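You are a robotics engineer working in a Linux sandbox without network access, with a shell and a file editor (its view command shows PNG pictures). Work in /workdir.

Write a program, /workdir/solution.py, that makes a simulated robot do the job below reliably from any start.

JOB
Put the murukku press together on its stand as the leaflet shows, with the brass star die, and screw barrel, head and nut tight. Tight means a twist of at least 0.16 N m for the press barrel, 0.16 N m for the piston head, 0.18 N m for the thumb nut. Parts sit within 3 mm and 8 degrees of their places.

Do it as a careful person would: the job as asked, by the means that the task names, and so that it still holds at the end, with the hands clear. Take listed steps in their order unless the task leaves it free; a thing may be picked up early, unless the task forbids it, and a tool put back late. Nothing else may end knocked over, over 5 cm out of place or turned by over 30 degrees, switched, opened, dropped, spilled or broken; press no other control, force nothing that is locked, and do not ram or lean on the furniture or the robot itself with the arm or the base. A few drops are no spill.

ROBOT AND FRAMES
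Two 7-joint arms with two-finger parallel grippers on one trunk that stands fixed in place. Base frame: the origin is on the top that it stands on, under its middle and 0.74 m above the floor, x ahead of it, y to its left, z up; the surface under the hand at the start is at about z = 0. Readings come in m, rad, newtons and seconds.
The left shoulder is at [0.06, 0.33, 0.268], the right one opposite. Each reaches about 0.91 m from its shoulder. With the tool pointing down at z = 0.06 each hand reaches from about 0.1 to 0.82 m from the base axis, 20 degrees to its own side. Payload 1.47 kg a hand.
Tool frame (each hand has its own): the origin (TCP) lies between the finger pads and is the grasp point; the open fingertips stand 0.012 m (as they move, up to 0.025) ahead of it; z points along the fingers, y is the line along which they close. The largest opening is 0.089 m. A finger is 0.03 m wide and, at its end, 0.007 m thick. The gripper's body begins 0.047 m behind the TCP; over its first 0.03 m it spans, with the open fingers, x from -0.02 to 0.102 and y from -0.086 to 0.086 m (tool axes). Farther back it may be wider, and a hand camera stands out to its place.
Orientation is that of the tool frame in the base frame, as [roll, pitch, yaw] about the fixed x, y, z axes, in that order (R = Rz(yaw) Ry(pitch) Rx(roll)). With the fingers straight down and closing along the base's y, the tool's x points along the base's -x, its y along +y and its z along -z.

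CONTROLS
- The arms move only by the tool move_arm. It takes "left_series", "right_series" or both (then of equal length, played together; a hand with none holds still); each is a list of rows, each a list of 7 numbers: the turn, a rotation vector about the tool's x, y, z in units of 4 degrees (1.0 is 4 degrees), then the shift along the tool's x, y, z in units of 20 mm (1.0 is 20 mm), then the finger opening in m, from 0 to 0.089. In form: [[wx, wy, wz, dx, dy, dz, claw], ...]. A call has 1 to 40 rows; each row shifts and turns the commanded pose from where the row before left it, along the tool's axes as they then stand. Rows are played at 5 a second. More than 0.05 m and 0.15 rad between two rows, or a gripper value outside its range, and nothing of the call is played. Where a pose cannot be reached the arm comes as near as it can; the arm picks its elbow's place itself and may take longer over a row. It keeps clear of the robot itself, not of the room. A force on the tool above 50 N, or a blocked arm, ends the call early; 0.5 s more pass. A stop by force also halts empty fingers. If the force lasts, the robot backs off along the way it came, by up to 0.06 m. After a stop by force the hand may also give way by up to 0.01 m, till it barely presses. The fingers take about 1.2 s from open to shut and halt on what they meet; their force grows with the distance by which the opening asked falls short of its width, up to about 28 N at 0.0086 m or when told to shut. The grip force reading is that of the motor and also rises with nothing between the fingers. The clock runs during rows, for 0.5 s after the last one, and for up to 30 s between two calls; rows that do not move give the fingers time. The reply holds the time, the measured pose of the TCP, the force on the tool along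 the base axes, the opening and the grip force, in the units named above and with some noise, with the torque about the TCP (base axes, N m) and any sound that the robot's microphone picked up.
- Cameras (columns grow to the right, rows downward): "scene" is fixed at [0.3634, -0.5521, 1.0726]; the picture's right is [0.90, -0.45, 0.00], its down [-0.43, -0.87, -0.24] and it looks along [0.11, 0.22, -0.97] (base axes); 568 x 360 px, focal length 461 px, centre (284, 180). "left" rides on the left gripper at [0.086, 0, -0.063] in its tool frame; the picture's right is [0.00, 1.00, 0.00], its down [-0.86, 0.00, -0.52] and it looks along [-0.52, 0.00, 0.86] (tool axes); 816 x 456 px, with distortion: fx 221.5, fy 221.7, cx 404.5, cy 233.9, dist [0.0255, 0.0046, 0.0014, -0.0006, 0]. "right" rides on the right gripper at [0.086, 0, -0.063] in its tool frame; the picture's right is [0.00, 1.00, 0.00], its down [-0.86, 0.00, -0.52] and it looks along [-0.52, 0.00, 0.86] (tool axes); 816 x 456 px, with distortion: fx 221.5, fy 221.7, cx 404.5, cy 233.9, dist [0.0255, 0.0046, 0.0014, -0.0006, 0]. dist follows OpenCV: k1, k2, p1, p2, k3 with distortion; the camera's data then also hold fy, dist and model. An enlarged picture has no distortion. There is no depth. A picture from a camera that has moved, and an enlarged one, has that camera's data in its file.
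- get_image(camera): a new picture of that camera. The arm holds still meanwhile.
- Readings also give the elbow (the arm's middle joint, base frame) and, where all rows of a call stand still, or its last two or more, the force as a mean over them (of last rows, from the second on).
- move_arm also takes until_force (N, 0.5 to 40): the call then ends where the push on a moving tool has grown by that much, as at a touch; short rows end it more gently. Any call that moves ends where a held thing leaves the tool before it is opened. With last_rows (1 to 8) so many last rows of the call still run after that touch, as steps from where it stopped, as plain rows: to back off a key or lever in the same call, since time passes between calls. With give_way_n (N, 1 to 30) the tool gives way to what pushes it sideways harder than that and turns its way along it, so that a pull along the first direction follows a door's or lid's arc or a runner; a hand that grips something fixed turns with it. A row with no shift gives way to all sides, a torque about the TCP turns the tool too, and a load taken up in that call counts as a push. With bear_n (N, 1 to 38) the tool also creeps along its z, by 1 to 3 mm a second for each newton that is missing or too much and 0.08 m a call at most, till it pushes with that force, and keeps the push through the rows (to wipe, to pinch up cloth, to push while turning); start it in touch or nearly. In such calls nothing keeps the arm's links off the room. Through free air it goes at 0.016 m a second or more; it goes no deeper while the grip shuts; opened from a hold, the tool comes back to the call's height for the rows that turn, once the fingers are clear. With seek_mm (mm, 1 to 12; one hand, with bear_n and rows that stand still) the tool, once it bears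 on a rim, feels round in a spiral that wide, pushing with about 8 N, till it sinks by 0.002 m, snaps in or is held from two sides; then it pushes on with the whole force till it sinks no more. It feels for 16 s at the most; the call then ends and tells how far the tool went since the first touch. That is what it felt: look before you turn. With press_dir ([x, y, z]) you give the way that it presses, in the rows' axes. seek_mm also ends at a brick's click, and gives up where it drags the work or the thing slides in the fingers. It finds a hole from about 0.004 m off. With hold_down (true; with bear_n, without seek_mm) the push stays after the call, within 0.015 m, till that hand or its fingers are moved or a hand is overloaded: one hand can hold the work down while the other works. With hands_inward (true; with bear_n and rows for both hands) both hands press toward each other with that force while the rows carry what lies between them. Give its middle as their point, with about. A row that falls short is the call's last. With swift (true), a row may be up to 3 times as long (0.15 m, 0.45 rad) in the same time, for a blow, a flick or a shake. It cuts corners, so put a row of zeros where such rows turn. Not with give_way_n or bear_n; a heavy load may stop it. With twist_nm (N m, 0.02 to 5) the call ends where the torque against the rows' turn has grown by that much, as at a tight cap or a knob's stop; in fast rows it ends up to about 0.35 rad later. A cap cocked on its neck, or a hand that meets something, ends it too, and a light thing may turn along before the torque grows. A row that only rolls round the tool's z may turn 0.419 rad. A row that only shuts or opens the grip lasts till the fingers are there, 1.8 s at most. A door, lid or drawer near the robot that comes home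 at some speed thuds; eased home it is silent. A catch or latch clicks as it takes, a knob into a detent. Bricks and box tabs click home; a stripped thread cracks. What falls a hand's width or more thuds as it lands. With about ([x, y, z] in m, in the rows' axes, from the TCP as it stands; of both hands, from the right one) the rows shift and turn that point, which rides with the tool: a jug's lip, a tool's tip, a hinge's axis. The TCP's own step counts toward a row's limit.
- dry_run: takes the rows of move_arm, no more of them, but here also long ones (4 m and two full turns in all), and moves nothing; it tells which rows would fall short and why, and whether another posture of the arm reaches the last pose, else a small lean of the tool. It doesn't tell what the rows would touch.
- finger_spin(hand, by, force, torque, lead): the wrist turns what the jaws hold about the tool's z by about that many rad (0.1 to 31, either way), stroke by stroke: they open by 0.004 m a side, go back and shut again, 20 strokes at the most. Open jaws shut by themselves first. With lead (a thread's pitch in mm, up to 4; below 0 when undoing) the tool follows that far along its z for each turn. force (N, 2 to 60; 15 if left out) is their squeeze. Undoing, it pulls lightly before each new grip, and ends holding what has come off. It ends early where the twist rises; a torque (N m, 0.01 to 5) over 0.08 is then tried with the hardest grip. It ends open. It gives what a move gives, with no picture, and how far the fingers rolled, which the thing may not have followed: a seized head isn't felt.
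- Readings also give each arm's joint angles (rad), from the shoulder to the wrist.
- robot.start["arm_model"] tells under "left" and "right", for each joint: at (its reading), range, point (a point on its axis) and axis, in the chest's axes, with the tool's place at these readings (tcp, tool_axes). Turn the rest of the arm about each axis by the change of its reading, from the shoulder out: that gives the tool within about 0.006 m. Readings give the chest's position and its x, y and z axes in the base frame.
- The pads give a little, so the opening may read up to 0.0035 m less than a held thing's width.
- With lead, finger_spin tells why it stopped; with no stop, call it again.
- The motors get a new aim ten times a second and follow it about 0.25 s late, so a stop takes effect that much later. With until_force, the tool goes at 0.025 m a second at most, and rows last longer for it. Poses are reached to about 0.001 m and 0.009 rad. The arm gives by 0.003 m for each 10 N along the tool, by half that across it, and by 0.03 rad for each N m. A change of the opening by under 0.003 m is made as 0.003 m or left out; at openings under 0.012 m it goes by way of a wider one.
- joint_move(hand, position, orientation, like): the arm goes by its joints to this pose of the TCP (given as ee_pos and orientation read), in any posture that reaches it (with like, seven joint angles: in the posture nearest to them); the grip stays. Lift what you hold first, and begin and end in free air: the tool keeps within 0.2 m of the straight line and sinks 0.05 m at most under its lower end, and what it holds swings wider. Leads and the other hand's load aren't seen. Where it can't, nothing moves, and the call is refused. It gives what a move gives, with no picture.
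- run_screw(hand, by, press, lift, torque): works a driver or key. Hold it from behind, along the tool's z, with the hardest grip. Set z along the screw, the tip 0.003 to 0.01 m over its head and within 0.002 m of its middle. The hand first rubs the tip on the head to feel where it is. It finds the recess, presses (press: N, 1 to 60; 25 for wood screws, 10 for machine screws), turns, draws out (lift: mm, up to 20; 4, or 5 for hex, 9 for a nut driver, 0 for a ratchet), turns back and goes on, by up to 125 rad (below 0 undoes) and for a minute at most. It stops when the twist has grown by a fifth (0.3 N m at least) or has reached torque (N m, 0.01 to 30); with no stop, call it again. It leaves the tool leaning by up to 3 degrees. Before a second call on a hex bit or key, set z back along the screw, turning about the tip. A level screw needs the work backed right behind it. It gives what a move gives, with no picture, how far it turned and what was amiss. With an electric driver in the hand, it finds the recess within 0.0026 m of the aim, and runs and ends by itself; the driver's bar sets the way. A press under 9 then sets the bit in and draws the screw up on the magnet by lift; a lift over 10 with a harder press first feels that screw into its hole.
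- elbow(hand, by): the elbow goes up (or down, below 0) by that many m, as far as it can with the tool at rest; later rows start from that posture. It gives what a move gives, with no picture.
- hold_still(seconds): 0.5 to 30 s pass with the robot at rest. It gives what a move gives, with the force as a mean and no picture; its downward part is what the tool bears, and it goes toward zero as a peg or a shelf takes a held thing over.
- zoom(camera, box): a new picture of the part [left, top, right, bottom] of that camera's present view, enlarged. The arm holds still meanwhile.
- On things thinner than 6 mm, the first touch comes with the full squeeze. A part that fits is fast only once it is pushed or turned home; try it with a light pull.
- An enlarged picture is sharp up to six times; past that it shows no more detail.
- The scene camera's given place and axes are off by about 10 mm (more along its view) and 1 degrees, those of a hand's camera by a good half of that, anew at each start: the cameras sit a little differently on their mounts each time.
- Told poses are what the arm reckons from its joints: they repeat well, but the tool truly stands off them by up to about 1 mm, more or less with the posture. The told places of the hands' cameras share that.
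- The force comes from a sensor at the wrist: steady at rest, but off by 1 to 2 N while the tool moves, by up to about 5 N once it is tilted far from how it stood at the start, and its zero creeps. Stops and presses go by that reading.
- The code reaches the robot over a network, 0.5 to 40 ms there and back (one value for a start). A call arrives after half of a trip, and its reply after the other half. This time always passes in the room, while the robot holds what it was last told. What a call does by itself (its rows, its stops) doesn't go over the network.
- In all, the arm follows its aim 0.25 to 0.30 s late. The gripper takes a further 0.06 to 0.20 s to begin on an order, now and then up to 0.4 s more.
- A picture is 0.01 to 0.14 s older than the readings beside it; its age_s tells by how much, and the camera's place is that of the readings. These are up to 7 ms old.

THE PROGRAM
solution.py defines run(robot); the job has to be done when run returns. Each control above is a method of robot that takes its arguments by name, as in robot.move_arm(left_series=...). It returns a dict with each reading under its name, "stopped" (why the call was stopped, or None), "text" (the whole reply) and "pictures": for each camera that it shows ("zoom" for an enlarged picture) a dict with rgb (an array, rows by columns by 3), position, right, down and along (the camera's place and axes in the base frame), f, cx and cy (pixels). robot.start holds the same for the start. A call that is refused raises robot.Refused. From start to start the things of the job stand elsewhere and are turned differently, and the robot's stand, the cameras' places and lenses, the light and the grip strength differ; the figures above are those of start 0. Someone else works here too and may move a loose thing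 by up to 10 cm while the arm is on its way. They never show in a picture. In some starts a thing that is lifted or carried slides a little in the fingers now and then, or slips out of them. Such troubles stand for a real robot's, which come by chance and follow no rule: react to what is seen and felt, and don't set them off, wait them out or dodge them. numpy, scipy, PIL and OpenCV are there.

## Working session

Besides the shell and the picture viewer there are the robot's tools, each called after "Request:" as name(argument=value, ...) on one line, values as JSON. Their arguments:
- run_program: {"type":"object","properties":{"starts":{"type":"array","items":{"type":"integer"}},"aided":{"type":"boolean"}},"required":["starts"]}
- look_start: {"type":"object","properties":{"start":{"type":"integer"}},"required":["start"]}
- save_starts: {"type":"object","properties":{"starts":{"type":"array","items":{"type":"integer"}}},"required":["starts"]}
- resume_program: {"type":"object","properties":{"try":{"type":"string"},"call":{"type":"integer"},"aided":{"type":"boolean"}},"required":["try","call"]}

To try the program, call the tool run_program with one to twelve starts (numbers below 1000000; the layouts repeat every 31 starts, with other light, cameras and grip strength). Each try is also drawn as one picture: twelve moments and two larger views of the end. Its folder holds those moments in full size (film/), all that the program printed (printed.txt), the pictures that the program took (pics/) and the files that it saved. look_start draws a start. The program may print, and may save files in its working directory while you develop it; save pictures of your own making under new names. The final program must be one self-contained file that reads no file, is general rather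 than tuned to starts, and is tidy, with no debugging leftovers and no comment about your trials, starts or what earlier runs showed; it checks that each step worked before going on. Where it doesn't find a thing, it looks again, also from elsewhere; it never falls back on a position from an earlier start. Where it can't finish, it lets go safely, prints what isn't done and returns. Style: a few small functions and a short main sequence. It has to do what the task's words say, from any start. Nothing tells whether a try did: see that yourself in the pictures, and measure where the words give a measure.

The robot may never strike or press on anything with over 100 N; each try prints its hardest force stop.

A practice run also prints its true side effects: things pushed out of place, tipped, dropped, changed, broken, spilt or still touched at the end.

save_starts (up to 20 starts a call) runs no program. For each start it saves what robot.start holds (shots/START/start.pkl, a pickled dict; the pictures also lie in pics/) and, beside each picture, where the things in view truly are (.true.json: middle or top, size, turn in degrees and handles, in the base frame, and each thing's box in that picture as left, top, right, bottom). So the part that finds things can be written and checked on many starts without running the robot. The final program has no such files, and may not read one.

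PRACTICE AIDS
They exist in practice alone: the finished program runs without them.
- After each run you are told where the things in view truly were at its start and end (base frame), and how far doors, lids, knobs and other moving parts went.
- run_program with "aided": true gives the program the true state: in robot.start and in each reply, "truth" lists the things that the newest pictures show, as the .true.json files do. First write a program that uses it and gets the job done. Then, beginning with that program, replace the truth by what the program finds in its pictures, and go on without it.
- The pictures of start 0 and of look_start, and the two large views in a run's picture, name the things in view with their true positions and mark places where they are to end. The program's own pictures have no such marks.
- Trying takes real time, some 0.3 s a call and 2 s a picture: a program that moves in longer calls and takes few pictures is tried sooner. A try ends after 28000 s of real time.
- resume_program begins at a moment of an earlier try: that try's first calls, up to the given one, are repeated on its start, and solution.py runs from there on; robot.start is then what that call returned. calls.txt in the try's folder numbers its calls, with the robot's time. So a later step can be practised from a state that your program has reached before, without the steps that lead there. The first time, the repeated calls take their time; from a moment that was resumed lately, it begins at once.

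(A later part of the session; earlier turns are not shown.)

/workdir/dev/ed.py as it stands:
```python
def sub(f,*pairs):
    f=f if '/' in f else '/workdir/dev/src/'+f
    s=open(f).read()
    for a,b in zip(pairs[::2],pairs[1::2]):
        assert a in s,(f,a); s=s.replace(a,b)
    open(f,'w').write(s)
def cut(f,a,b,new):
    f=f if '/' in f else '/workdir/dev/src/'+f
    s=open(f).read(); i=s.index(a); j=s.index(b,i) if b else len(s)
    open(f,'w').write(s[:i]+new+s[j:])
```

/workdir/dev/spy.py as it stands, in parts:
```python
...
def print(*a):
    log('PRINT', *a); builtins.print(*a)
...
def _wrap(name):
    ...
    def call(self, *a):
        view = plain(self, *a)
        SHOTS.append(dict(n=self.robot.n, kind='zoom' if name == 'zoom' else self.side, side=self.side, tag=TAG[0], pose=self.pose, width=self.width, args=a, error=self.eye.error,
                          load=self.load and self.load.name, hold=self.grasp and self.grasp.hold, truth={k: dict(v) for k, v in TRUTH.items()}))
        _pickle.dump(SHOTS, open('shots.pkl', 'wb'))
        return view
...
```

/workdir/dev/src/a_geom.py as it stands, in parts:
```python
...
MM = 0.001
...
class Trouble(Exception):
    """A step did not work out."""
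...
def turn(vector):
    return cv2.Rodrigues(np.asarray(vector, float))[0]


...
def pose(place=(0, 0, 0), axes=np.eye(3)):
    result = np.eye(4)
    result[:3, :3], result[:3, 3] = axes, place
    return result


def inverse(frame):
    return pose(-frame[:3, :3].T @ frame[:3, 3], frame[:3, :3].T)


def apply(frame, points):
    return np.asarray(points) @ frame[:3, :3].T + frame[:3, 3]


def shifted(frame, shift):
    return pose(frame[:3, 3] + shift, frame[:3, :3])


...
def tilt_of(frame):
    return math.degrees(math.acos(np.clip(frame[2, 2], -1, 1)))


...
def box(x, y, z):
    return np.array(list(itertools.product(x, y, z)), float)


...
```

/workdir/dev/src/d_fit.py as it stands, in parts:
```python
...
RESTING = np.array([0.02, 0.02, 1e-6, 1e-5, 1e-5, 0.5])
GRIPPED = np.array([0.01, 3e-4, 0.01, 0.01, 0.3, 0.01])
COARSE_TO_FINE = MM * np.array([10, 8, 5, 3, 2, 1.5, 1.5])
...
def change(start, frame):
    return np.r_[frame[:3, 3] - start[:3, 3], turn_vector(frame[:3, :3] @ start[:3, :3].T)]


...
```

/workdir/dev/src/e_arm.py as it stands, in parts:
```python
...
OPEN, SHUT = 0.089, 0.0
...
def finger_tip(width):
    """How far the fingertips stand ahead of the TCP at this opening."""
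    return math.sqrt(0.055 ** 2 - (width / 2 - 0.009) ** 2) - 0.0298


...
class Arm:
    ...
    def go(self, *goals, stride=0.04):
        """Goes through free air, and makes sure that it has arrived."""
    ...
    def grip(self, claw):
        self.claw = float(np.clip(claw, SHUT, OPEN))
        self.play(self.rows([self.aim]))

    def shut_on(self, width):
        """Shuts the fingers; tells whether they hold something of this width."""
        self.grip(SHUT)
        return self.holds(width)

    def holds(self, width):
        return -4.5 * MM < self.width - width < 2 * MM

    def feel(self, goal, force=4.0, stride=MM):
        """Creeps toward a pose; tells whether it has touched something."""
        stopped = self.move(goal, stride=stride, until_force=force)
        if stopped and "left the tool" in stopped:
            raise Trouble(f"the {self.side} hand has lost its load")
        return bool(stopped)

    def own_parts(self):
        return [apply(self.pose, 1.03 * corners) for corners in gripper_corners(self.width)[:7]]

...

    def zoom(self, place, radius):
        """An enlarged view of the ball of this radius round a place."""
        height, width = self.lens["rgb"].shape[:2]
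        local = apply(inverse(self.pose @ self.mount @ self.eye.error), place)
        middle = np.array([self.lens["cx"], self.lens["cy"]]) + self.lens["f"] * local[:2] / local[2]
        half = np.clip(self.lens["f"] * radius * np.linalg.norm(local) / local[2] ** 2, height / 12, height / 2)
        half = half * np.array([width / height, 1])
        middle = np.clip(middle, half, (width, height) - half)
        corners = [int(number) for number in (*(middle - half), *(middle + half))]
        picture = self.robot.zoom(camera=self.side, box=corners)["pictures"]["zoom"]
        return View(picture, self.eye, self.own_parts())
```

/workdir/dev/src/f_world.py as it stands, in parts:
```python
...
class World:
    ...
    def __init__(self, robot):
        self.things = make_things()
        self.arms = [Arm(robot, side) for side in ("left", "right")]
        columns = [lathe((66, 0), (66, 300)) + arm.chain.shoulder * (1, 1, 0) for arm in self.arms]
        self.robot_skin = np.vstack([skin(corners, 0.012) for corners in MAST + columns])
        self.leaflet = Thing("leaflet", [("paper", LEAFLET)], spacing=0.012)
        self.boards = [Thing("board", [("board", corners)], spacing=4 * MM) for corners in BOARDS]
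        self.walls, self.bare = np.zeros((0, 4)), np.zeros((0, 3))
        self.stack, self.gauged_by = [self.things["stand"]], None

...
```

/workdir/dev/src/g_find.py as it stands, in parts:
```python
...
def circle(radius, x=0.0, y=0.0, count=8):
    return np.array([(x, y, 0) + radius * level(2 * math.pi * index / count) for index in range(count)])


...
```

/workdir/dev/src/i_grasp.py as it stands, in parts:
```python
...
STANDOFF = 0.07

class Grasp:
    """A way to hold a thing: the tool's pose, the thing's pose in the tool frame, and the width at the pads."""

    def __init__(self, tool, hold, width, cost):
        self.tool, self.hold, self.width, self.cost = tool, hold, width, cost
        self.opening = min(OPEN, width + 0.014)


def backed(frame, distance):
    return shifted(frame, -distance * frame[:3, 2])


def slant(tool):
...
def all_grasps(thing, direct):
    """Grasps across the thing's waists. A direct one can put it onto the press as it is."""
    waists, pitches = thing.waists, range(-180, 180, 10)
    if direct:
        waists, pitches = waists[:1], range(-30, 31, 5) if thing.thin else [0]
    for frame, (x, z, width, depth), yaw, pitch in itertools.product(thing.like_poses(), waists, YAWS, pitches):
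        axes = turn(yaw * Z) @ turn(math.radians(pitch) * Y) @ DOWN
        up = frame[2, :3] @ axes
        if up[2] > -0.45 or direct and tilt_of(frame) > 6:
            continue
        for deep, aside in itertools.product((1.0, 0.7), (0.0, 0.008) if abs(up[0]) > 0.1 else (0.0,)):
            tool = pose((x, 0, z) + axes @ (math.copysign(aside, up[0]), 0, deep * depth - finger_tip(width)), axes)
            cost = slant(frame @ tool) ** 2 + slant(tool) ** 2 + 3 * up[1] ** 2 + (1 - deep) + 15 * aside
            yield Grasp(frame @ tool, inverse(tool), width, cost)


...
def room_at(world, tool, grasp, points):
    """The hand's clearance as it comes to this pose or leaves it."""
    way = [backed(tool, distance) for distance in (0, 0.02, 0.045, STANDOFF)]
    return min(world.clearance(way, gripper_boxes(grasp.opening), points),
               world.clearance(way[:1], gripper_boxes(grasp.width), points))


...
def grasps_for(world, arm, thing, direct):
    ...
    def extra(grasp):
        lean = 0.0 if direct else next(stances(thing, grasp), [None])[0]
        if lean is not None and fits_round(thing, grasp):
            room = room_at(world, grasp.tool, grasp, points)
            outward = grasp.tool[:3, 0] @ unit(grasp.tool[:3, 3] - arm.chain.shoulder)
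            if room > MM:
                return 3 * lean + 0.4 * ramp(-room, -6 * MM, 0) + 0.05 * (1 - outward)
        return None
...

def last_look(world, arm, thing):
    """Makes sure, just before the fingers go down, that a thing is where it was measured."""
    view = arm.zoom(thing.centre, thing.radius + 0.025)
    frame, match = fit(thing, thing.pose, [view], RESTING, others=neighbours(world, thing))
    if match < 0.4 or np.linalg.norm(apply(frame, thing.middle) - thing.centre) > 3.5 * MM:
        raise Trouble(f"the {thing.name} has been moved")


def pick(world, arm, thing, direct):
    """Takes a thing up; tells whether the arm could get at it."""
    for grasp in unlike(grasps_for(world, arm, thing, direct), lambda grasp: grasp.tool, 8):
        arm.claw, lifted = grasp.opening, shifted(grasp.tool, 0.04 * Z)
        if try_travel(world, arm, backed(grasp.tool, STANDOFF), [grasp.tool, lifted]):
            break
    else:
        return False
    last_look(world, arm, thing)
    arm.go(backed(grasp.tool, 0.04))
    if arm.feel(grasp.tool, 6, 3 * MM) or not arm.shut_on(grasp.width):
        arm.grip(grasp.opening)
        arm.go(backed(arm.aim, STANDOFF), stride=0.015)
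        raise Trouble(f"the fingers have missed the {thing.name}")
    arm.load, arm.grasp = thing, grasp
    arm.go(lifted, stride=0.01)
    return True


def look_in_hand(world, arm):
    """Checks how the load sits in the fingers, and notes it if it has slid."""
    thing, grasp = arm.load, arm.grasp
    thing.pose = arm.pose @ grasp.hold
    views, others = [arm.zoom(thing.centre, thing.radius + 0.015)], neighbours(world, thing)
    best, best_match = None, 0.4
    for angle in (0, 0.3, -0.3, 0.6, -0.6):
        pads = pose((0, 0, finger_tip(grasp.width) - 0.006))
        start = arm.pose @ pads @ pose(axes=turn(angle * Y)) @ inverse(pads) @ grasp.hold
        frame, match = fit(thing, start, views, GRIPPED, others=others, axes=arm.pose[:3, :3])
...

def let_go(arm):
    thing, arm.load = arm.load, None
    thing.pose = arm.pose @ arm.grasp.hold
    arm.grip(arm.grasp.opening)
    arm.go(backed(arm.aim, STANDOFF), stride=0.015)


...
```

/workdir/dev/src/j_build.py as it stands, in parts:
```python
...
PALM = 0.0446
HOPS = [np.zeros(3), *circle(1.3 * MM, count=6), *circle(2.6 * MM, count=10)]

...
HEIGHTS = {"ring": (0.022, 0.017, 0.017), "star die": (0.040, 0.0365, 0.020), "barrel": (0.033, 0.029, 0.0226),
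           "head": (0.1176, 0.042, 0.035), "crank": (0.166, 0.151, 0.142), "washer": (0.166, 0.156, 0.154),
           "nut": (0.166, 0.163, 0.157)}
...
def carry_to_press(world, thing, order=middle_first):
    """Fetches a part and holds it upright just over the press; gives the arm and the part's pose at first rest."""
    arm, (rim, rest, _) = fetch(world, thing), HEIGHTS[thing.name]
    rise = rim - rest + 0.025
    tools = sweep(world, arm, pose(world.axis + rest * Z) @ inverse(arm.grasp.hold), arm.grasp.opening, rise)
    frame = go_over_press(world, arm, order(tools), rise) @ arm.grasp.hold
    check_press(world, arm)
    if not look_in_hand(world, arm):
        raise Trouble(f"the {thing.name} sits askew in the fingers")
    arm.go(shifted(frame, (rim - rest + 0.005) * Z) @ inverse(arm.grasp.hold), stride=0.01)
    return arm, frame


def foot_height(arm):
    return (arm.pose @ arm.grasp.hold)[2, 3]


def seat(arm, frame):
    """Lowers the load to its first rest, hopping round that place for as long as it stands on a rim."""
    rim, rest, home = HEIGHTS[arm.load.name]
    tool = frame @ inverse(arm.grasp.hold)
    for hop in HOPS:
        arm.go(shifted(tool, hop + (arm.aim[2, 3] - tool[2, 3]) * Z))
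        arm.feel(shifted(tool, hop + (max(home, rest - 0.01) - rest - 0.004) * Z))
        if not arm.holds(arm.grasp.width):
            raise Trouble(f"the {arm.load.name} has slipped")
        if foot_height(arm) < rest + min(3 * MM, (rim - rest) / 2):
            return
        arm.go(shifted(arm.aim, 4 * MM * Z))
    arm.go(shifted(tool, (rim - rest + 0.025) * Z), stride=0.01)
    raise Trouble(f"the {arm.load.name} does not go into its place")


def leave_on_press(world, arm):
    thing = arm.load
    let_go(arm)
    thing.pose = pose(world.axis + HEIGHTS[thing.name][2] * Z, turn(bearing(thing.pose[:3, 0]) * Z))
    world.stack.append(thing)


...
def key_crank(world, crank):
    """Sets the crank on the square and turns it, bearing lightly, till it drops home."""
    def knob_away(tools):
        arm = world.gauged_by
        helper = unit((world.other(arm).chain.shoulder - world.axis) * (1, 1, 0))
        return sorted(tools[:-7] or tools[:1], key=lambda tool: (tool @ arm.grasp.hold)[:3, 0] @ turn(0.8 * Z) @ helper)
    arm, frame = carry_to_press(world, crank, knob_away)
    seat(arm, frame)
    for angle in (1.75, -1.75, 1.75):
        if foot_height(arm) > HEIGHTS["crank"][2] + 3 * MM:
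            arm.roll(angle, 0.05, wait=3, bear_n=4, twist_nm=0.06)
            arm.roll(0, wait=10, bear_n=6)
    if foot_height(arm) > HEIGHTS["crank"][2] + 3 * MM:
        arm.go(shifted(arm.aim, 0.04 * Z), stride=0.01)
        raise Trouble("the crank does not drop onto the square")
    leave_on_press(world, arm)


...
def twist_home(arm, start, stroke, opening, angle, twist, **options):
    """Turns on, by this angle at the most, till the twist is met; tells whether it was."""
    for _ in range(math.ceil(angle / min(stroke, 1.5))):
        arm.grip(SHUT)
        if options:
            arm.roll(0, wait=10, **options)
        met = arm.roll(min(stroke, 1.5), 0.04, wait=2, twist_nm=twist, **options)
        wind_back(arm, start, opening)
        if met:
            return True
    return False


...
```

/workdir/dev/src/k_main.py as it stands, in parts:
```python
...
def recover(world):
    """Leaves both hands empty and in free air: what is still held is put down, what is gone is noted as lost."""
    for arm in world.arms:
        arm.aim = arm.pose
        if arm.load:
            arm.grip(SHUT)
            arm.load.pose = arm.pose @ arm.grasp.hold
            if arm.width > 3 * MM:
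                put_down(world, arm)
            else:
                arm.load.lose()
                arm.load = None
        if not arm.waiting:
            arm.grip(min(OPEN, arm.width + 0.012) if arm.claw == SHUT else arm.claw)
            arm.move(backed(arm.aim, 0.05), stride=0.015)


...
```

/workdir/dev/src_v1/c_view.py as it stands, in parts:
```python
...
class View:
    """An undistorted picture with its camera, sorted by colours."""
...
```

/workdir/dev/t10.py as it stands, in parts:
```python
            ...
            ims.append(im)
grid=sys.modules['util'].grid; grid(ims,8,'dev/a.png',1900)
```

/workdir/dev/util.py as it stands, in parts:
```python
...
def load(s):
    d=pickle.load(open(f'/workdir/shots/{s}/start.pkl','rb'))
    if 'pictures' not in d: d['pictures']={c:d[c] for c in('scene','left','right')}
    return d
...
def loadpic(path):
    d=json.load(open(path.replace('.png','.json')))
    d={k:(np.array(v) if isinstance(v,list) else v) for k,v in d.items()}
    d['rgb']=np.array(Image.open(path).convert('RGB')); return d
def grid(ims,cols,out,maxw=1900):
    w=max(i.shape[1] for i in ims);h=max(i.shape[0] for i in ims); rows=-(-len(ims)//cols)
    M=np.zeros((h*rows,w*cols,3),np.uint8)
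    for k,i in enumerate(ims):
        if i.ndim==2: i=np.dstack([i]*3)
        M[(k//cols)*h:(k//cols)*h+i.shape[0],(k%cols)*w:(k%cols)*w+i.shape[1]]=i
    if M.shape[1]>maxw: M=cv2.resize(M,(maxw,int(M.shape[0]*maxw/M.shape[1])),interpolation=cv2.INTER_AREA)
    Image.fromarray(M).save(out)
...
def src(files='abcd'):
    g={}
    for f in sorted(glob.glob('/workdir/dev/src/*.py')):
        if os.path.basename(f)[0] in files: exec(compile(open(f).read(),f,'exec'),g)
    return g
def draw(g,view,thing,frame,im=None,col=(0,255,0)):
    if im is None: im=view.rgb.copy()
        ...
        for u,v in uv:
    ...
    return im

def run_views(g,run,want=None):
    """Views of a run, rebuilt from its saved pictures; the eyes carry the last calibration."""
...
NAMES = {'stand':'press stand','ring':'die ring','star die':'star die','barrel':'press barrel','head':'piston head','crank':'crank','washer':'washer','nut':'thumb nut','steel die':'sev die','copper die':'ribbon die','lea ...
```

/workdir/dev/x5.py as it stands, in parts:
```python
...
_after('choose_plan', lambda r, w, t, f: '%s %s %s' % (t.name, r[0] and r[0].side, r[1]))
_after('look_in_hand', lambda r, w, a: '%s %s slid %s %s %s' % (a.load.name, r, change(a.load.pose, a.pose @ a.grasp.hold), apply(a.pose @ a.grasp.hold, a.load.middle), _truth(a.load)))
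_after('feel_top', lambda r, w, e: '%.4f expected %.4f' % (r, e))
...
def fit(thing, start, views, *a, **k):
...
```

```bash
cd /workdir; cat dev/util.py dev/ed.py dev/build.py; ls runs/027_start28/pics | head -20; ls runs/027_start28/pics | wc -l
```

```text
import json,pickle,numpy as np,cv2,sys,os
from PIL import Image
sys.path.insert(0,'/workdir/dev')
np.set_printoptions(precision=4,suppress=True,linewidth=160)
def load(s):
    d=pickle.load(open(f'/workdir/shots/{s}/start.pkl','rb'))
    if 'pictures' not in d: d['pictures']={c:d[c] for c in('scene','left','right')}
    return d
def true(s):
    T={}
    for ss in {s,s%31,s%31+31}:
      for c in ['scene','left','right']:
        f=f'/workdir/shots/{ss}/pics/000_{c}.true.json'
        if os.path.exists(f):
            for t in json.load(open(f))['things']: T[t['name']]=t
    return T
def proj(pic,P):
    d=np.asarray(P)-pic['position']; z=d@pic['along']
    x=(d@pic['right'])/z; y=(d@pic['down'])/z
    if 'dist' in pic:
        k1,k2,p1,p2,_=pic['dist']; r=x*x+y*y; g=1+k1*r+k2*r*r
        x,y=x*g+2*p1*x*y+p2*(r+2*x*x),y*g+p1*(r+2*y*y)+2*p2*x*y
    return np.stack([pic['cx']+pic['f']*x,pic['cy']+pic.get('fy',pic['f'])*y],-1)
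def loadpic(path):
    d=json.load(open(path.replace('.png','.json')))
    d={k:(np.array(v) if isinstance(v,list) else v) for k,v in d.items()}
    d['rgb']=np.array(Image.open(path).convert('RGB')); return d
def grid(ims,cols,out,maxw=1900):
    w=max(i.shape[1] for i in ims);h=max(i.shape[0] for i in ims); rows=-(-len(ims)//cols)
    M=np.zeros((h*rows,w*cols,3),np.uint8)
    for k,i in enumerate(ims):
        if i.ndim==2: i=np.dstack([i]*3)
        M[(k//cols)*h:(k//cols)*h+i.shape[0],(k%cols)*w:(k%cols)*w+i.shape[1]]=i
    if M.shape[1]>maxw: M=cv2.resize(M,(maxw,int(M.shape[0]*maxw/M.shape[1])),interpolation=cv2.INTER_AREA)
    Image.fromarray(M).save(out)
import glob
def src(files='abcd'):
    g={}
    for f in sorted(glob.glob('/workdir/dev/src/*.py')):
        if os.path.basename(f)[0] in files: exec(compile(open(f).read(),f,'exec'),g)
    return g
def draw(g,view,thing,frame,im=None,col=(0,255,0)):
    if im is None: im=view.rgb.copy()
    for c,P,uv,n in g['outline'](view,thing,frame):
        for u,v in uv:
            if abs(u)<5000 and abs(v)<5000: cv2.circle(im,(int(round(u)),int(round(v))),1,col,-1)
    return im

def run_views(g,run,want=None):
    """Views of a run, rebuilt from its saved pictures; the eyes carry the last calibration."""
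    d=glob.glob('/workdir/runs/'+run)[0]; S=pickle.load(open(d+'/shots.pkl','rb'))
    eyes={c:g['Eye'](loadpic(d+'/pics/000_%s.png'%c)) for c in('left','right')}
    files={k:sorted((f for f in glob.glob(d+'/pics/*_%s.png'%k) if '/000_' not in f),key=lambda f:int(os.path.basename(f).split('_')[0])) for k in('zoom','left','right')}
    for sh in S:
        sh['file']=files[sh['kind']].pop(0)
        if want and not want(sh): continue
        p=loadpic(sh['file'])
        sh['view']=g['View'](p,eyes[sh['side']],[g['apply'](sh['pose'],1.03*k) for k in g['gripper_corners'](sh['width'])[:7]])
    for sh in S: eyes[sh['side']].error=sh['error']
    return S,eyes
NAMES = {'stand':'press stand','ring':'die ring','star die':'star die','barrel':'press barrel','head':'piston head','crank':'crank','washer':'washer','nut':'thumb nut','steel die':'sev die','copper die':'ribbon die','leaflet':'murukku press leaflet'}
def sub(f,*pairs):
    f=f if '/' in f else '/workdir/dev/src/'+f
    s=open(f).read()
    for a,b in zip(pairs[::2],pairs[1::2]):
        assert a in s,(f,a); s=s.replace(a,b)
    open(f,'w').write(s)
def cut(f,a,b,new):
    f=f if '/' in f else '/workdir/dev/src/'+f
    s=open(f).read(); i=s.index(a); j=s.index(b,i) if b else len(s)
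    open(f,'w').write(s[:i]+new+s[j:])
import sys,glob,os
# usage: build.py letters [extra files...]
letters=sys.argv[1]
out=''.join(open(f).read() for f in sorted(glob.glob('/workdir/dev/src/*.py')) if letters=='all' or os.path.basename(f)[0] in letters)
for f in sys.argv[2:]: out+=open('/workdir/dev/'+f).read()
compile(out,'solution.py','exec')
open('/workdir/solution.py','w').write(out); print(len(out.split('\n')),'lines')
000_left.json
000_left.png
000_right.json
000_right.png
000_scene.json
000_scene.png
006_zoom.json
006_zoom.png
010_zoom.json
010_zoom.png
016_zoom.json
016_zoom.png
023_zoom.json
023_zoom.png
026_zoom.json
026_zoom.png
030_zoom.json
030_zoom.png
034_zoom.json
034_zoom.png
148
```

```bash
cd /workdir; cat > dev/t20.py <<'E'
from util import *
g=src('abcde'); T=g['make_things']()
ims=[]
for run in sys.argv[1:]:
    S,eyes=run_views(g,run,lambda s:s['tag'].startswith('look_in_hand'))
    for s in S:
        if 'view' in s:
            th=T[s['load']]; im=draw(g,s['view'],th,s['pose']@s['hold'])
            cv2.putText(im,'%s %s %d'%(run[-3:],s['load'],s['n']),(5,20),0,0.7,(255,0,0),2); ims.append(im)
print(len(ims),ims[0].shape)
grid(ims[:12],3,'dev/a.png')
E
python dev/t20.py 027_start28
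```

```text
10 (453, 816, 3)
```

View /workdir/dev/a.png

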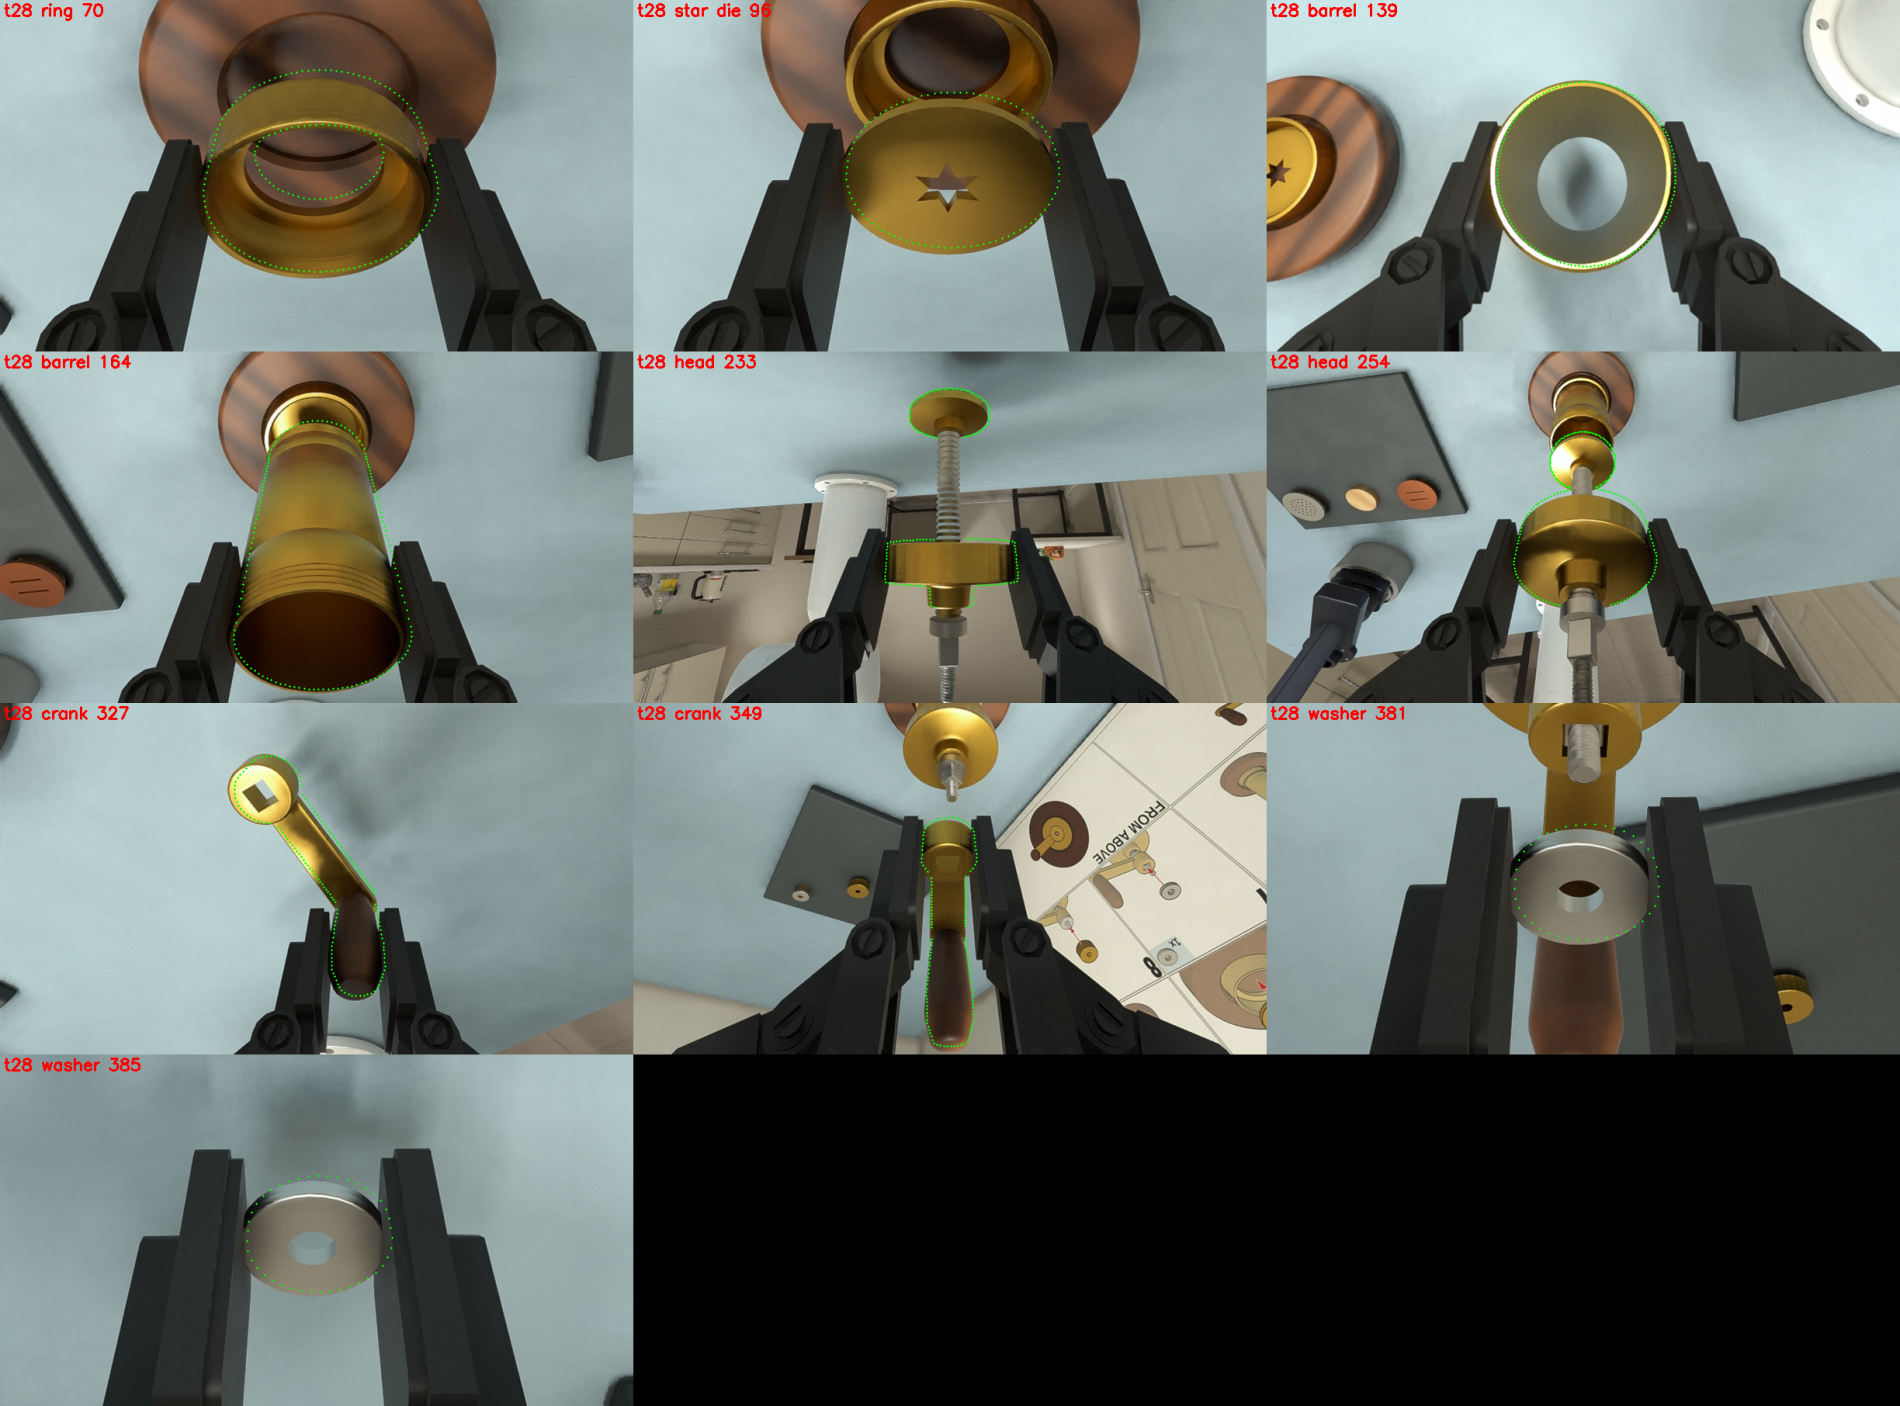

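```bash
cd /workdir; cat > dev/t21.py <<'E'
from util import *
g=src('abcde'); T=g['make_things'](); globals().update({k:v for k,v in g.items() if not k.startswith('__') and k not in('grid',)})
ims=[]
for run in sys.argv[1:]:
    S,eyes=run_views(g,run,lambda s:False)
    for s in S:
        if s['tag'].startswith('look_in_hand'):
            th=T[s['load']]; v=View(loadpic(s['file']),eyes[s['side']]); P=s['pose']; f0=P@s['hold']
            t=s['truth'][NAMES[s['load']]]
            tr=(np.array(t['centre'])-apply(f0,th.middle))@P[:3,:3]*1000
            fr,m=fit(th,f0,[v],np.array([0.005,0.002,0.005,0.01,0.1,0.01]),axes=P[:3,:3])
            d=(apply(fr,th.middle)-apply(f0,th.middle))@P[:3,:3]*1000
            print(run[-3:],s['n'],s['load'].ljust(8),'true',tr.round(1),'tilt',t['tilt'],'exp tilt %.0f'%tilt_of(f0),'| fit',d.round(1),'rot',np.degrees(change(f0,fr)[3:]@P[:3,:3]).round(1),'m %.2f'%m)
            im=draw(g,v,th,fr); cv2.putText(im,'%s %s %d'%(run[-3:],s['load'],s['n']),(5,20),0,0.7,(255,0,0),2); ims.append(im)
import util; util.grid(ims[10:22],3,'dev/a.png')
E
python dev/t21.py 027_start28 027_start2 027_start3
```

```text
t28 70 ring     true [-0.7 -0.4 -0.4] tilt 0 exp tilt 0 | fit [-2.5 -1.5  0.1] rot [-0.  -2.1 -0. ] m 0.88
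t28 96 star die true [-1.2 -0.9  0.6] tilt 0 exp tilt 0 | fit [-0.9 -1.2 -0.6] rot [-0.  -1.3 -0. ] m 0.77
t28 139 barrel   true [ 1.2  1.3 -1.4] tilt 1 exp tilt 0 | fit [ 2.2 -1.3 -2.3] rot [-0.1  0.4 -0.1] m 0.99
t28 164 barrel   true [-0.8 -0.4  0.7] tilt 0 exp tilt 0 | fit [-2.2 -1.6  0.3] rot [-0.   0.5  0. ] m 0.69
t28 233 head     true [0.8 0.1 0.9] tilt 1 exp tilt 0 | fit [-2.7 -0.8  3.7] rot [-0.1  3.2  0.1] m 0.96
t28 254 head     true [-0.9  0.   0.2] tilt 0 exp tilt 0 | fit [-3.9 -1.   1.5] rot [-0.3  1.3  0. ] m 0.85
t28 327 crank    true [ 0.7  0.4 -1.8] tilt 0 exp tilt 0 | fit [ 0.4 -1.5 -1.2] rot [ 0.1 -0.3  0. ] m 0.90
t28 349 crank    true [-0.6  0.5 -1. ] tilt 0 exp tilt 0 | fit [-1.9 -0.5 -0.1] rot [ 0.1 -1.6 -0.1] m 0.99
t28 381 washer   true [ 2.3 -0.3 -1.6] tilt 0 exp tilt 0 | fit [-0.8 -0.4 -0.5] rot [0.  0.6 0. ] m 0.45
t28 385 washer   true [ 1.4 -0.4 -1.7] tilt 0 exp tilt 0 | fit [-2.1 -0.7 -0.1] rot [0.  4.8 0. ] m 0.88
rt2 130 ring     true [-2.2  0.4 -1.3] tilt 1 exp tilt 0 | fit [-2.3 -0.1 -0.6] rot [ 0.  -2.8  0. ] m 0.86
rt2 153 star die true [0.  0.4 0. ] tilt 0 exp tilt 0 | fit [ 0.7 -0.1 -1.5] rot [-0.1 -0.3  0. ] m 0.72
rt2 181 barrel   true [ 0.9 -0.4  0.5] tilt 0 exp tilt 0 | fit [2.9 0.3 1.5] rot [0.  4.7 0. ] m 0.90
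rt2 214 barrel   true [ 0.3 -0.1  0.2] tilt 0 exp tilt 0 | fit [-2.4  1.1 -0.9] rot [ 0.1 -1.8  0. ] m 0.62
rt2 299 head     true [ 1.9  1.1 -1.3] tilt 0 exp tilt 0 | fit [-0.6  1.4 -2.2] rot [0.1 2.8 0.1] m 1.00
rt2 332 head     true [-1.4  0.1 -1. ] tilt 0 exp tilt 0 | fit [-2.2 -0.6  0.1] rot [-0.3  0.9  0. ] m 0.84
rt2 415 crank    true [-1.2 -0.1  0.1] tilt 0 exp tilt 0 | fit [ 0.  -0.5 -0.3] rot [-0.  -1.2  0.2] m 0.77
rt2 451 washer   true [ 0.7 -0.3 -1.3] tilt 1 exp tilt 0 | fit [-2.6  0.8 -1.7] rot [-0.   1.7  0. ] m 0.51
rt2 509 washer   true [3.6 0.5 0. ] tilt 6 exp tilt 15 | fit [ 0.2  0.6 -0.3] rot [ 0.  -1.4 -0. ] m 0.92
rt3 58 ring     true [-0.2 -0.4  0.5] tilt 4 exp tilt 0 | fit [-1.1  0.   0.3] rot [ 0.1 -4.7  0. ] m 0.82
rt3 88 ring     true [-2.9 -0.2  5.3] tilt 2 exp tilt 0 | fit [-3.5  0.6  4.4] rot [ 0.  -3.8  0. ] m 0.87
rt3 133 star die true [ 1.2 -0.3  1.5] tilt 14 exp tilt 15 | fit [0.2 0.2 2.2] rot [-0.   2.2  0. ] m 0.65
```

View /workdir/dev/a.png

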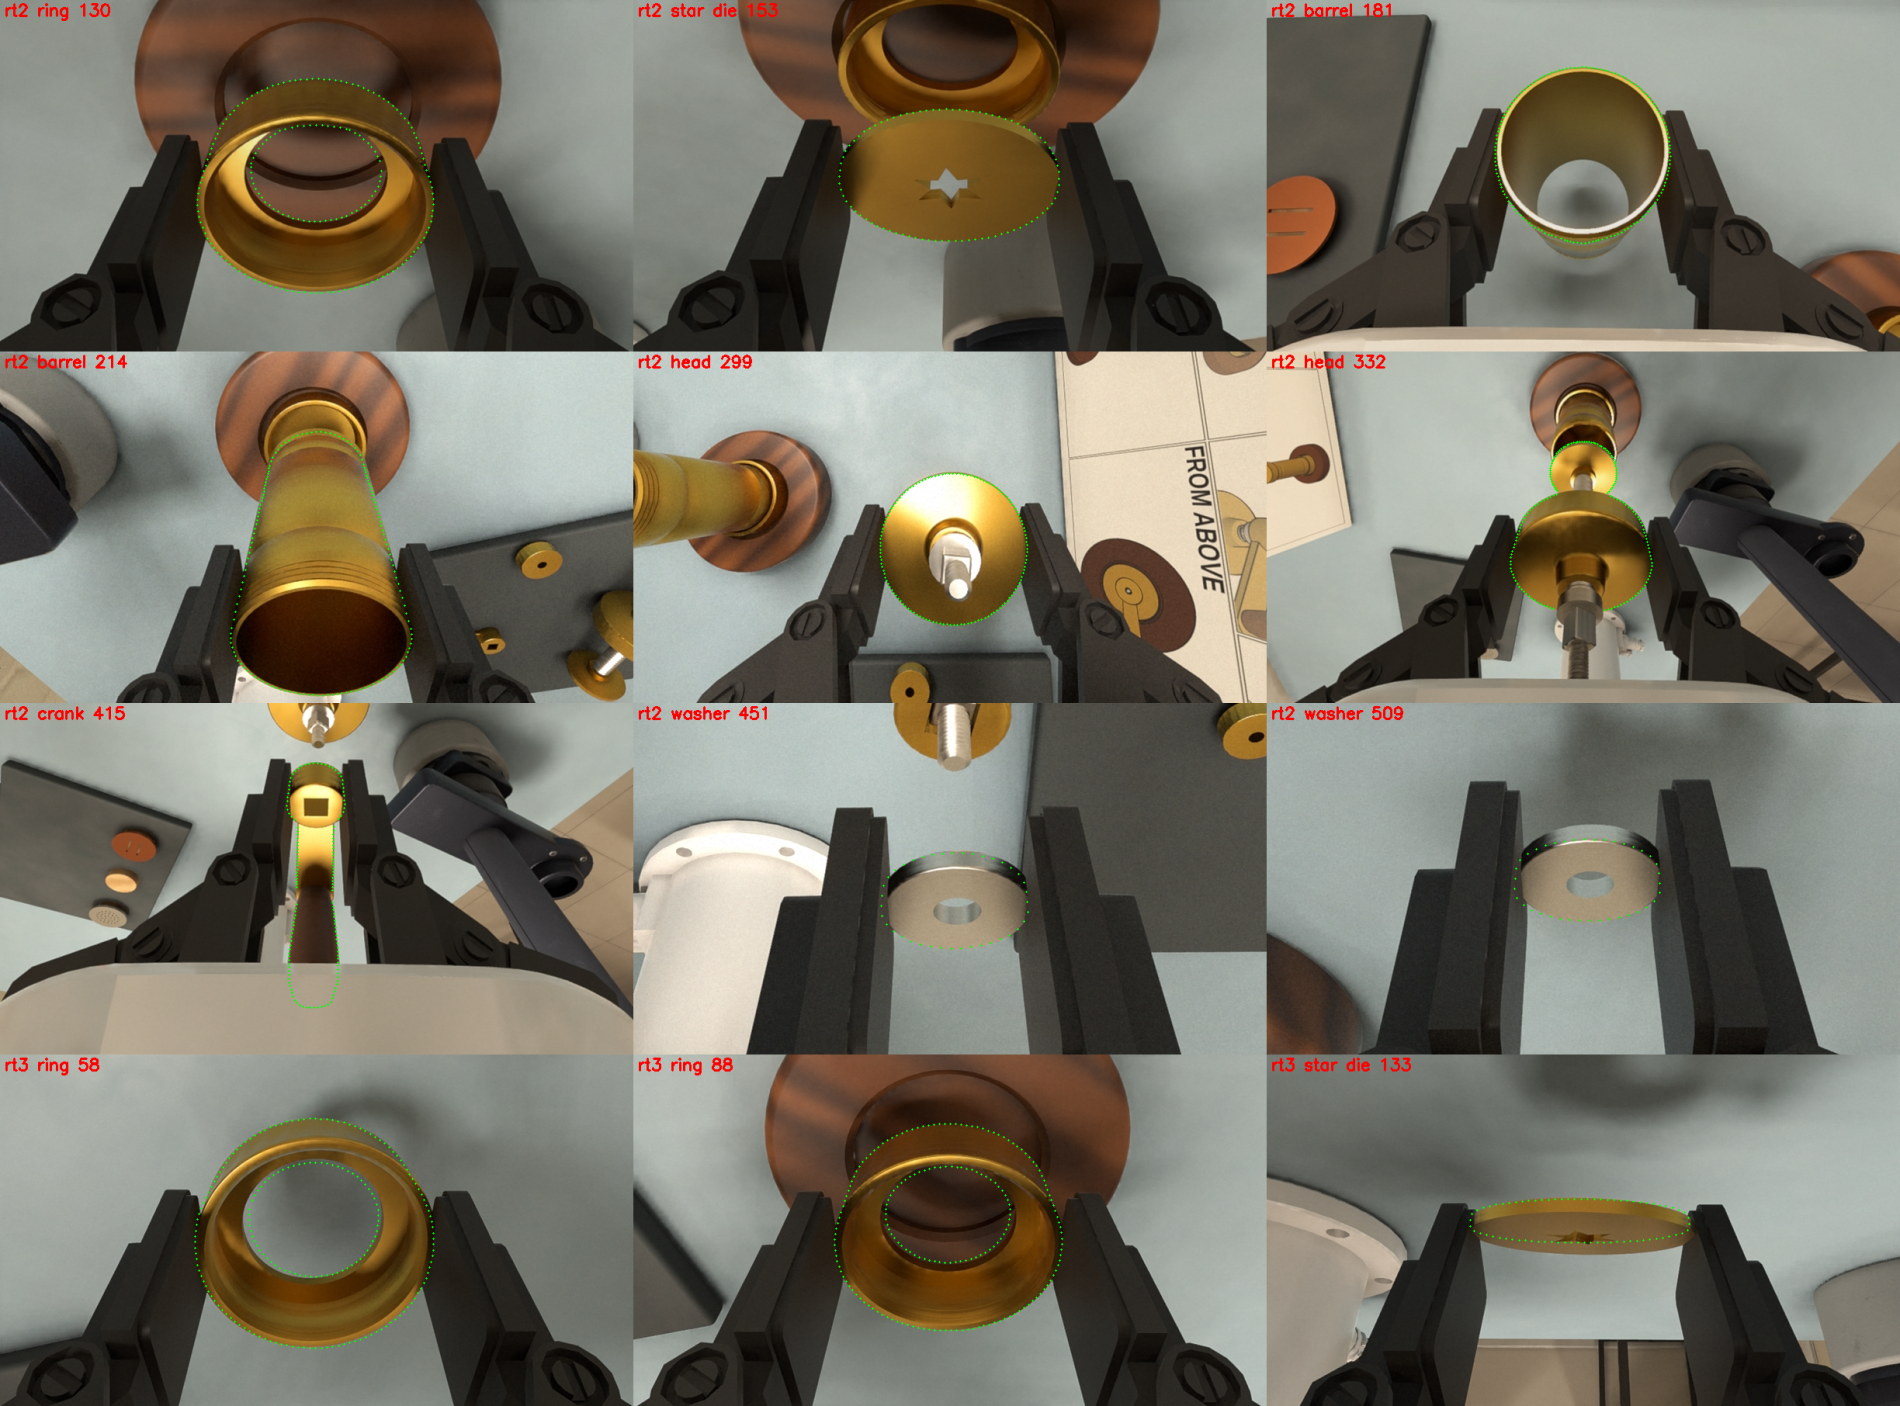

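```bash
cd /workdir; cat > /tmp/e1.py <<'E'
import sys; sys.path.insert(0,'dev')
from ed import *
sub('d_fit.py','GRIPPED = np.array([0.01, 3e-4, 0.01, 0.01, 0.3, 0.01])','GRIPPED = np.array([0.005, 0.002, 0.005, 0.01, 0.15, 0.01])')
sub('e_arm.py','def zoom(self, place, radius):','def zoom(self, place, radius, between_fingers=False):',
 'return View(picture, self.eye, self.own_parts())','return View(picture, self.eye, () if between_fingers else self.own_parts())')
cut('i_grasp.py','class Grasp:','def backed','''class Grasp:
    """A way to hold a thing: the tool's pose, the thing's pose in the tool frame, and the width at the pads.

    In a grazing grasp the fingertips slide over whatever a thin thing lies on.
    """

    def __init__(self, tool, hold, width, cost, grazing=False):
        self.tool, self.hold, self.width, self.cost, self.grazing = tool, hold, width, cost, grazing
        self.opening = min(OPEN, width + (0.008 if grazing else 0.014))


''')
sub('i_grasp.py','''            yield Grasp(frame @ tool, inverse(tool), width, cost)
''','''            if apply(frame @ tool, box((-0.015, 0.015), [0], [finger_tip(width)]))[:, 2].min() > MM:
                yield Grasp(frame @ tool, inverse(tool), width, cost)
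        if thing.thin and pitch == 0 and tilt_of(frame) < 6:
            tool = pose(-finger_tip(width) * axes[:, 2], axes)
            yield Grasp(frame @ tool, inverse(tool), width, 1.5, grazing=True)
''',
'room = room_at(world, grasp.tool, grasp, points)','room = room_at(world, backed(grasp.tool, 0.004 * grasp.grazing), grasp, points)')
cut('i_grasp.py','    last_look(world, arm, thing)\n    arm.go(backed','def let_go','''    last_look(world, arm, thing)
    arm.go(backed(grasp.tool, 0.04))
    bumped = arm.feel(backed(grasp.tool, 0.005 * grasp.grazing), 6, 3 * MM)
    if grasp.grazing and not bumped:
        arm.feel(backed(grasp.tool, -0.005), 2, 0.5 * MM)
    if bumped or not arm.shut_on(grasp.width):
        arm.grip(grasp.opening)
        arm.go(backed(arm.aim, STANDOFF), stride=0.015)
        raise Trouble(f"the fingers have missed the {thing.name}")
    arm.load, arm.grasp = thing, grasp
    arm.go(lifted, stride=0.01)
    return True


def look_in_hand(arm):
    """Notes it if the load has slid or swung in the fingers by more than a picture could mistake."""
    thing, grasp = arm.load, arm.grasp
    thing.pose = arm.pose @ grasp.hold
    if "brass" not in thing.colours:
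        return
    views, pads = [arm.zoom(thing.centre, thing.radius + 0.015, True)], pose((finger_tip(grasp.width) - 0.006) * Z)
    best, best_match = thing.pose, 0.5
    for angle in (0, 0.3, -0.3, 0.6, -0.6):
        start = arm.pose @ pads @ pose(axes=turn(angle * Y)) @ inverse(pads) @ grasp.hold
        frame, match = fit(thing, start, views, GRIPPED, axes=arm.pose[:3, :3])
        if match > best_match:
            best, best_match = frame, match + 0.1
        if best_match > 0.85:
            break
    hold = inverse(arm.pose) @ best
    slide = apply(hold, thing.middle) - apply(grasp.hold, thing.middle)
    if np.linalg.norm(slide[::2]) > 4.5 * MM or np.linalg.norm(change(grasp.hold, hold)[3:]) > 0.1:
        grasp.hold = shifted(hold, -slide[1] * Y)


''')
sub('i_grasp.py','''    look_in_hand(world, arm)
    tool = frame @ inverse(grasp.hold)
    arm.go(shifted(tool, 0.015 * Z), stride=0.01)
    arm.feel(shifted(tool, -0.012 * Z))
''','''    look_in_hand(arm)
    tool = frame @ inverse(grasp.hold)
    arm.go(shifted(tool, 0.035 * Z))
    arm.feel(shifted(tool, -0.012 * Z), 3, 1.5 * MM)
''')
sub('j_build.py','HOPS = [np.zeros(3), *circle(1.3 * MM, count=6), *circle(2.6 * MM, count=10)]',
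 'HOPS = np.vstack([circle(1.2 * MM * count, count=max(1, 6 * count)) for count in range(4)])',
'''    if not look_in_hand(world, arm):
        raise Trouble(f"the {thing.name} sits askew in the fingers")
    arm.go(shifted(frame, (rim - rest + 0.005) * Z) @ inverse(arm.grasp.hold), stride=0.01)
''','''    look_in_hand(arm)
    arm.go(shifted(frame, rise * Z) @ inverse(arm.grasp.hold))
''','rise = rim - rest + 0.025','rise = rim - rest + 0.02')
cut('j_build.py','def seat(arm, frame):','def leave_on_press','''def touch_rim(arm, frame):
    """Learns how high the load sits in the fingers by setting it on the rim, just beside its place."""
    rim, rest, _ = HEIGHTS[arm.load.name]
    tool = shifted(frame, (rim - rest) * Z + 0.005 * arm.aim[:3, 1]) @ inverse(arm.grasp.hold)
    arm.go(shifted(tool, 0.02 * Z))
    touched = arm.feel(shifted(tool, -0.008 * Z), 3)
    sag = foot_height(arm) - rim
    if not touched or abs(sag) > 8 * MM:
        raise Trouble(f"the {arm.load.name} sits askew in the fingers")
    arm.grasp.hold = inverse(arm.pose) @ shifted(arm.pose @ arm.grasp.hold, -sag * Z)


def seat(arm, frame):
    """Lowers the load to its first rest, hopping round that place for as long as it stands on the rim."""
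    rim, rest, home = HEIGHTS[arm.load.name]
    touch_rim(arm, frame)
    tool = frame @ inverse(arm.grasp.hold)
    for hop in HOPS:
        raised = shifted(arm.aim, 3 * MM * Z)
        arm.go(raised, shifted(tool, hop + (raised[2, 3] - tool[2, 3]) * Z))
        arm.feel(shifted(tool, hop + (max(home, rest - 0.01) - rest - 0.004) * Z), 3)
        if not arm.holds(arm.grasp.width):
            raise Trouble(f"the {arm.load.name} has slipped")
        if foot_height(arm) < rest + min(3 * MM, (rim - rest) / 2):
            return
    raise Trouble(f"the {arm.load.name} does not go into its place")


''')
sub('k_main.py','''            if arm.width > 3 * MM:
                put_down''','''            if arm.width > 3 * MM:
                put_down''')
sub('/workdir/dev/x5.py',"lambda r, w, a: '%s %s slid","lambda r, a: '%s %s slid")
sub('/workdir/dev/spy.py',"args=a, error","args=a[:2], error")
E
python /tmp/e1.py; sed -i "s#^RESUME = .*#RESUME = ('/workdir/runs/027_start28', 7, 10)#" dev/x5.py; python dev/build.py all spy.py x5.py; sed -n 360,366p runs/027_start28/calls.txt
```

```text
1896 lines
360 725.7 s move_arm
361 727.3 s move_arm
362 728.9 s move_arm
363 729.6 s move_arm
364 732.4 s dry_run
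365 736.2 s move_arm
366 736.9 s move_arm
```

```bash
cd /workdir; cat > /tmp/e1.py <<'E'
import sys; sys.path.insert(0,'dev')
from ed import *
sub('k_main.py','''            arm.grip(SHUT)
            arm.load.pose = arm.pose @ arm.grasp.hold
            if arm.width > 3 * MM:
                put_down''','''            arm.grip(SHUT)
            arm.load.pose = arm.pose @ arm.grasp.hold
            if arm.width > 3 * MM:
                if np.linalg.norm((arm.load.pose[:3, 3] - world.axis)[:2]) < 0.02:
                    arm.go(shifted(arm.aim, (HEIGHTS[arm.load.name][0] + 0.02 - foot_height(arm)) * Z), stride=0.01)
                put_down''')
sub('j_build.py','''        arm.go(shifted(arm.aim, 0.04 * Z), stride=0.01)
        raise Trouble("the crank does''','''        raise Trouble("the crank does''')
E
python /tmp/e1.py; python dev/build.py all spy.py x5.py
```

```text
1897 lines
```

Request:
resume_program(try="027_start28", call=363, aided=true)

```text
start 28: the program ran to its end; ended at 1052 s after 156 calls; force stops 0; side effects: none; picture: runs/028_start28/film.png
truly, at the start (base frame, m): press stand middle [0.416, -0.15, 0.011], turned -102.0 degrees; die ring middle [0.297, 0.003, 0.02], turned -178.0 degrees; star die middle [0.152, 0.039, 0.022], turned -53.0 degrees; crank middle [0.741, -0.429, 0.023], turned -155.0 degrees; washer middle [0.636, -0.41, 0.023], turned -45.0 degrees; press barrel middle [0.265, 0.115, 0.037], turned -125.0 degrees; piston head middle [0.591, -0.251, 0.04], turned 43.0 degrees; thumb nut middle [0.645, -0.331, 0.019], turned -148.0 degrees; murukku press leaflet middle [0.57, 0.046, 0.133], turned -44.0 degrees; crank board middle [0.633, -0.329, 0.011], turned -45.0 degrees; ribbon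 die middle [0.2, -0.025, 0.022], turned -53.0 degrees; die board middle [0.192, 0.069, 0.011], turned -53.0 degrees
truly, at the end (base frame, m): press stand middle [0.416, -0.148, 0.011], turned -106.0 degrees; die ring middle [0.415, -0.149, 0.025], turned 51.0 degrees; crank middle [0.387, -0.166, 0.165], turned -150.0 degrees; washer middle [0.415, -0.15, 0.156], turned 140.0 degrees; press barrel middle [0.415, -0.149, 0.07], turned -1.0 degrees; piston head middle [0.415, -0.149, 0.1], turned -58.0 degrees; thumb nut middle [0.415, -0.149, 0.164], turned 138.0 degrees
```

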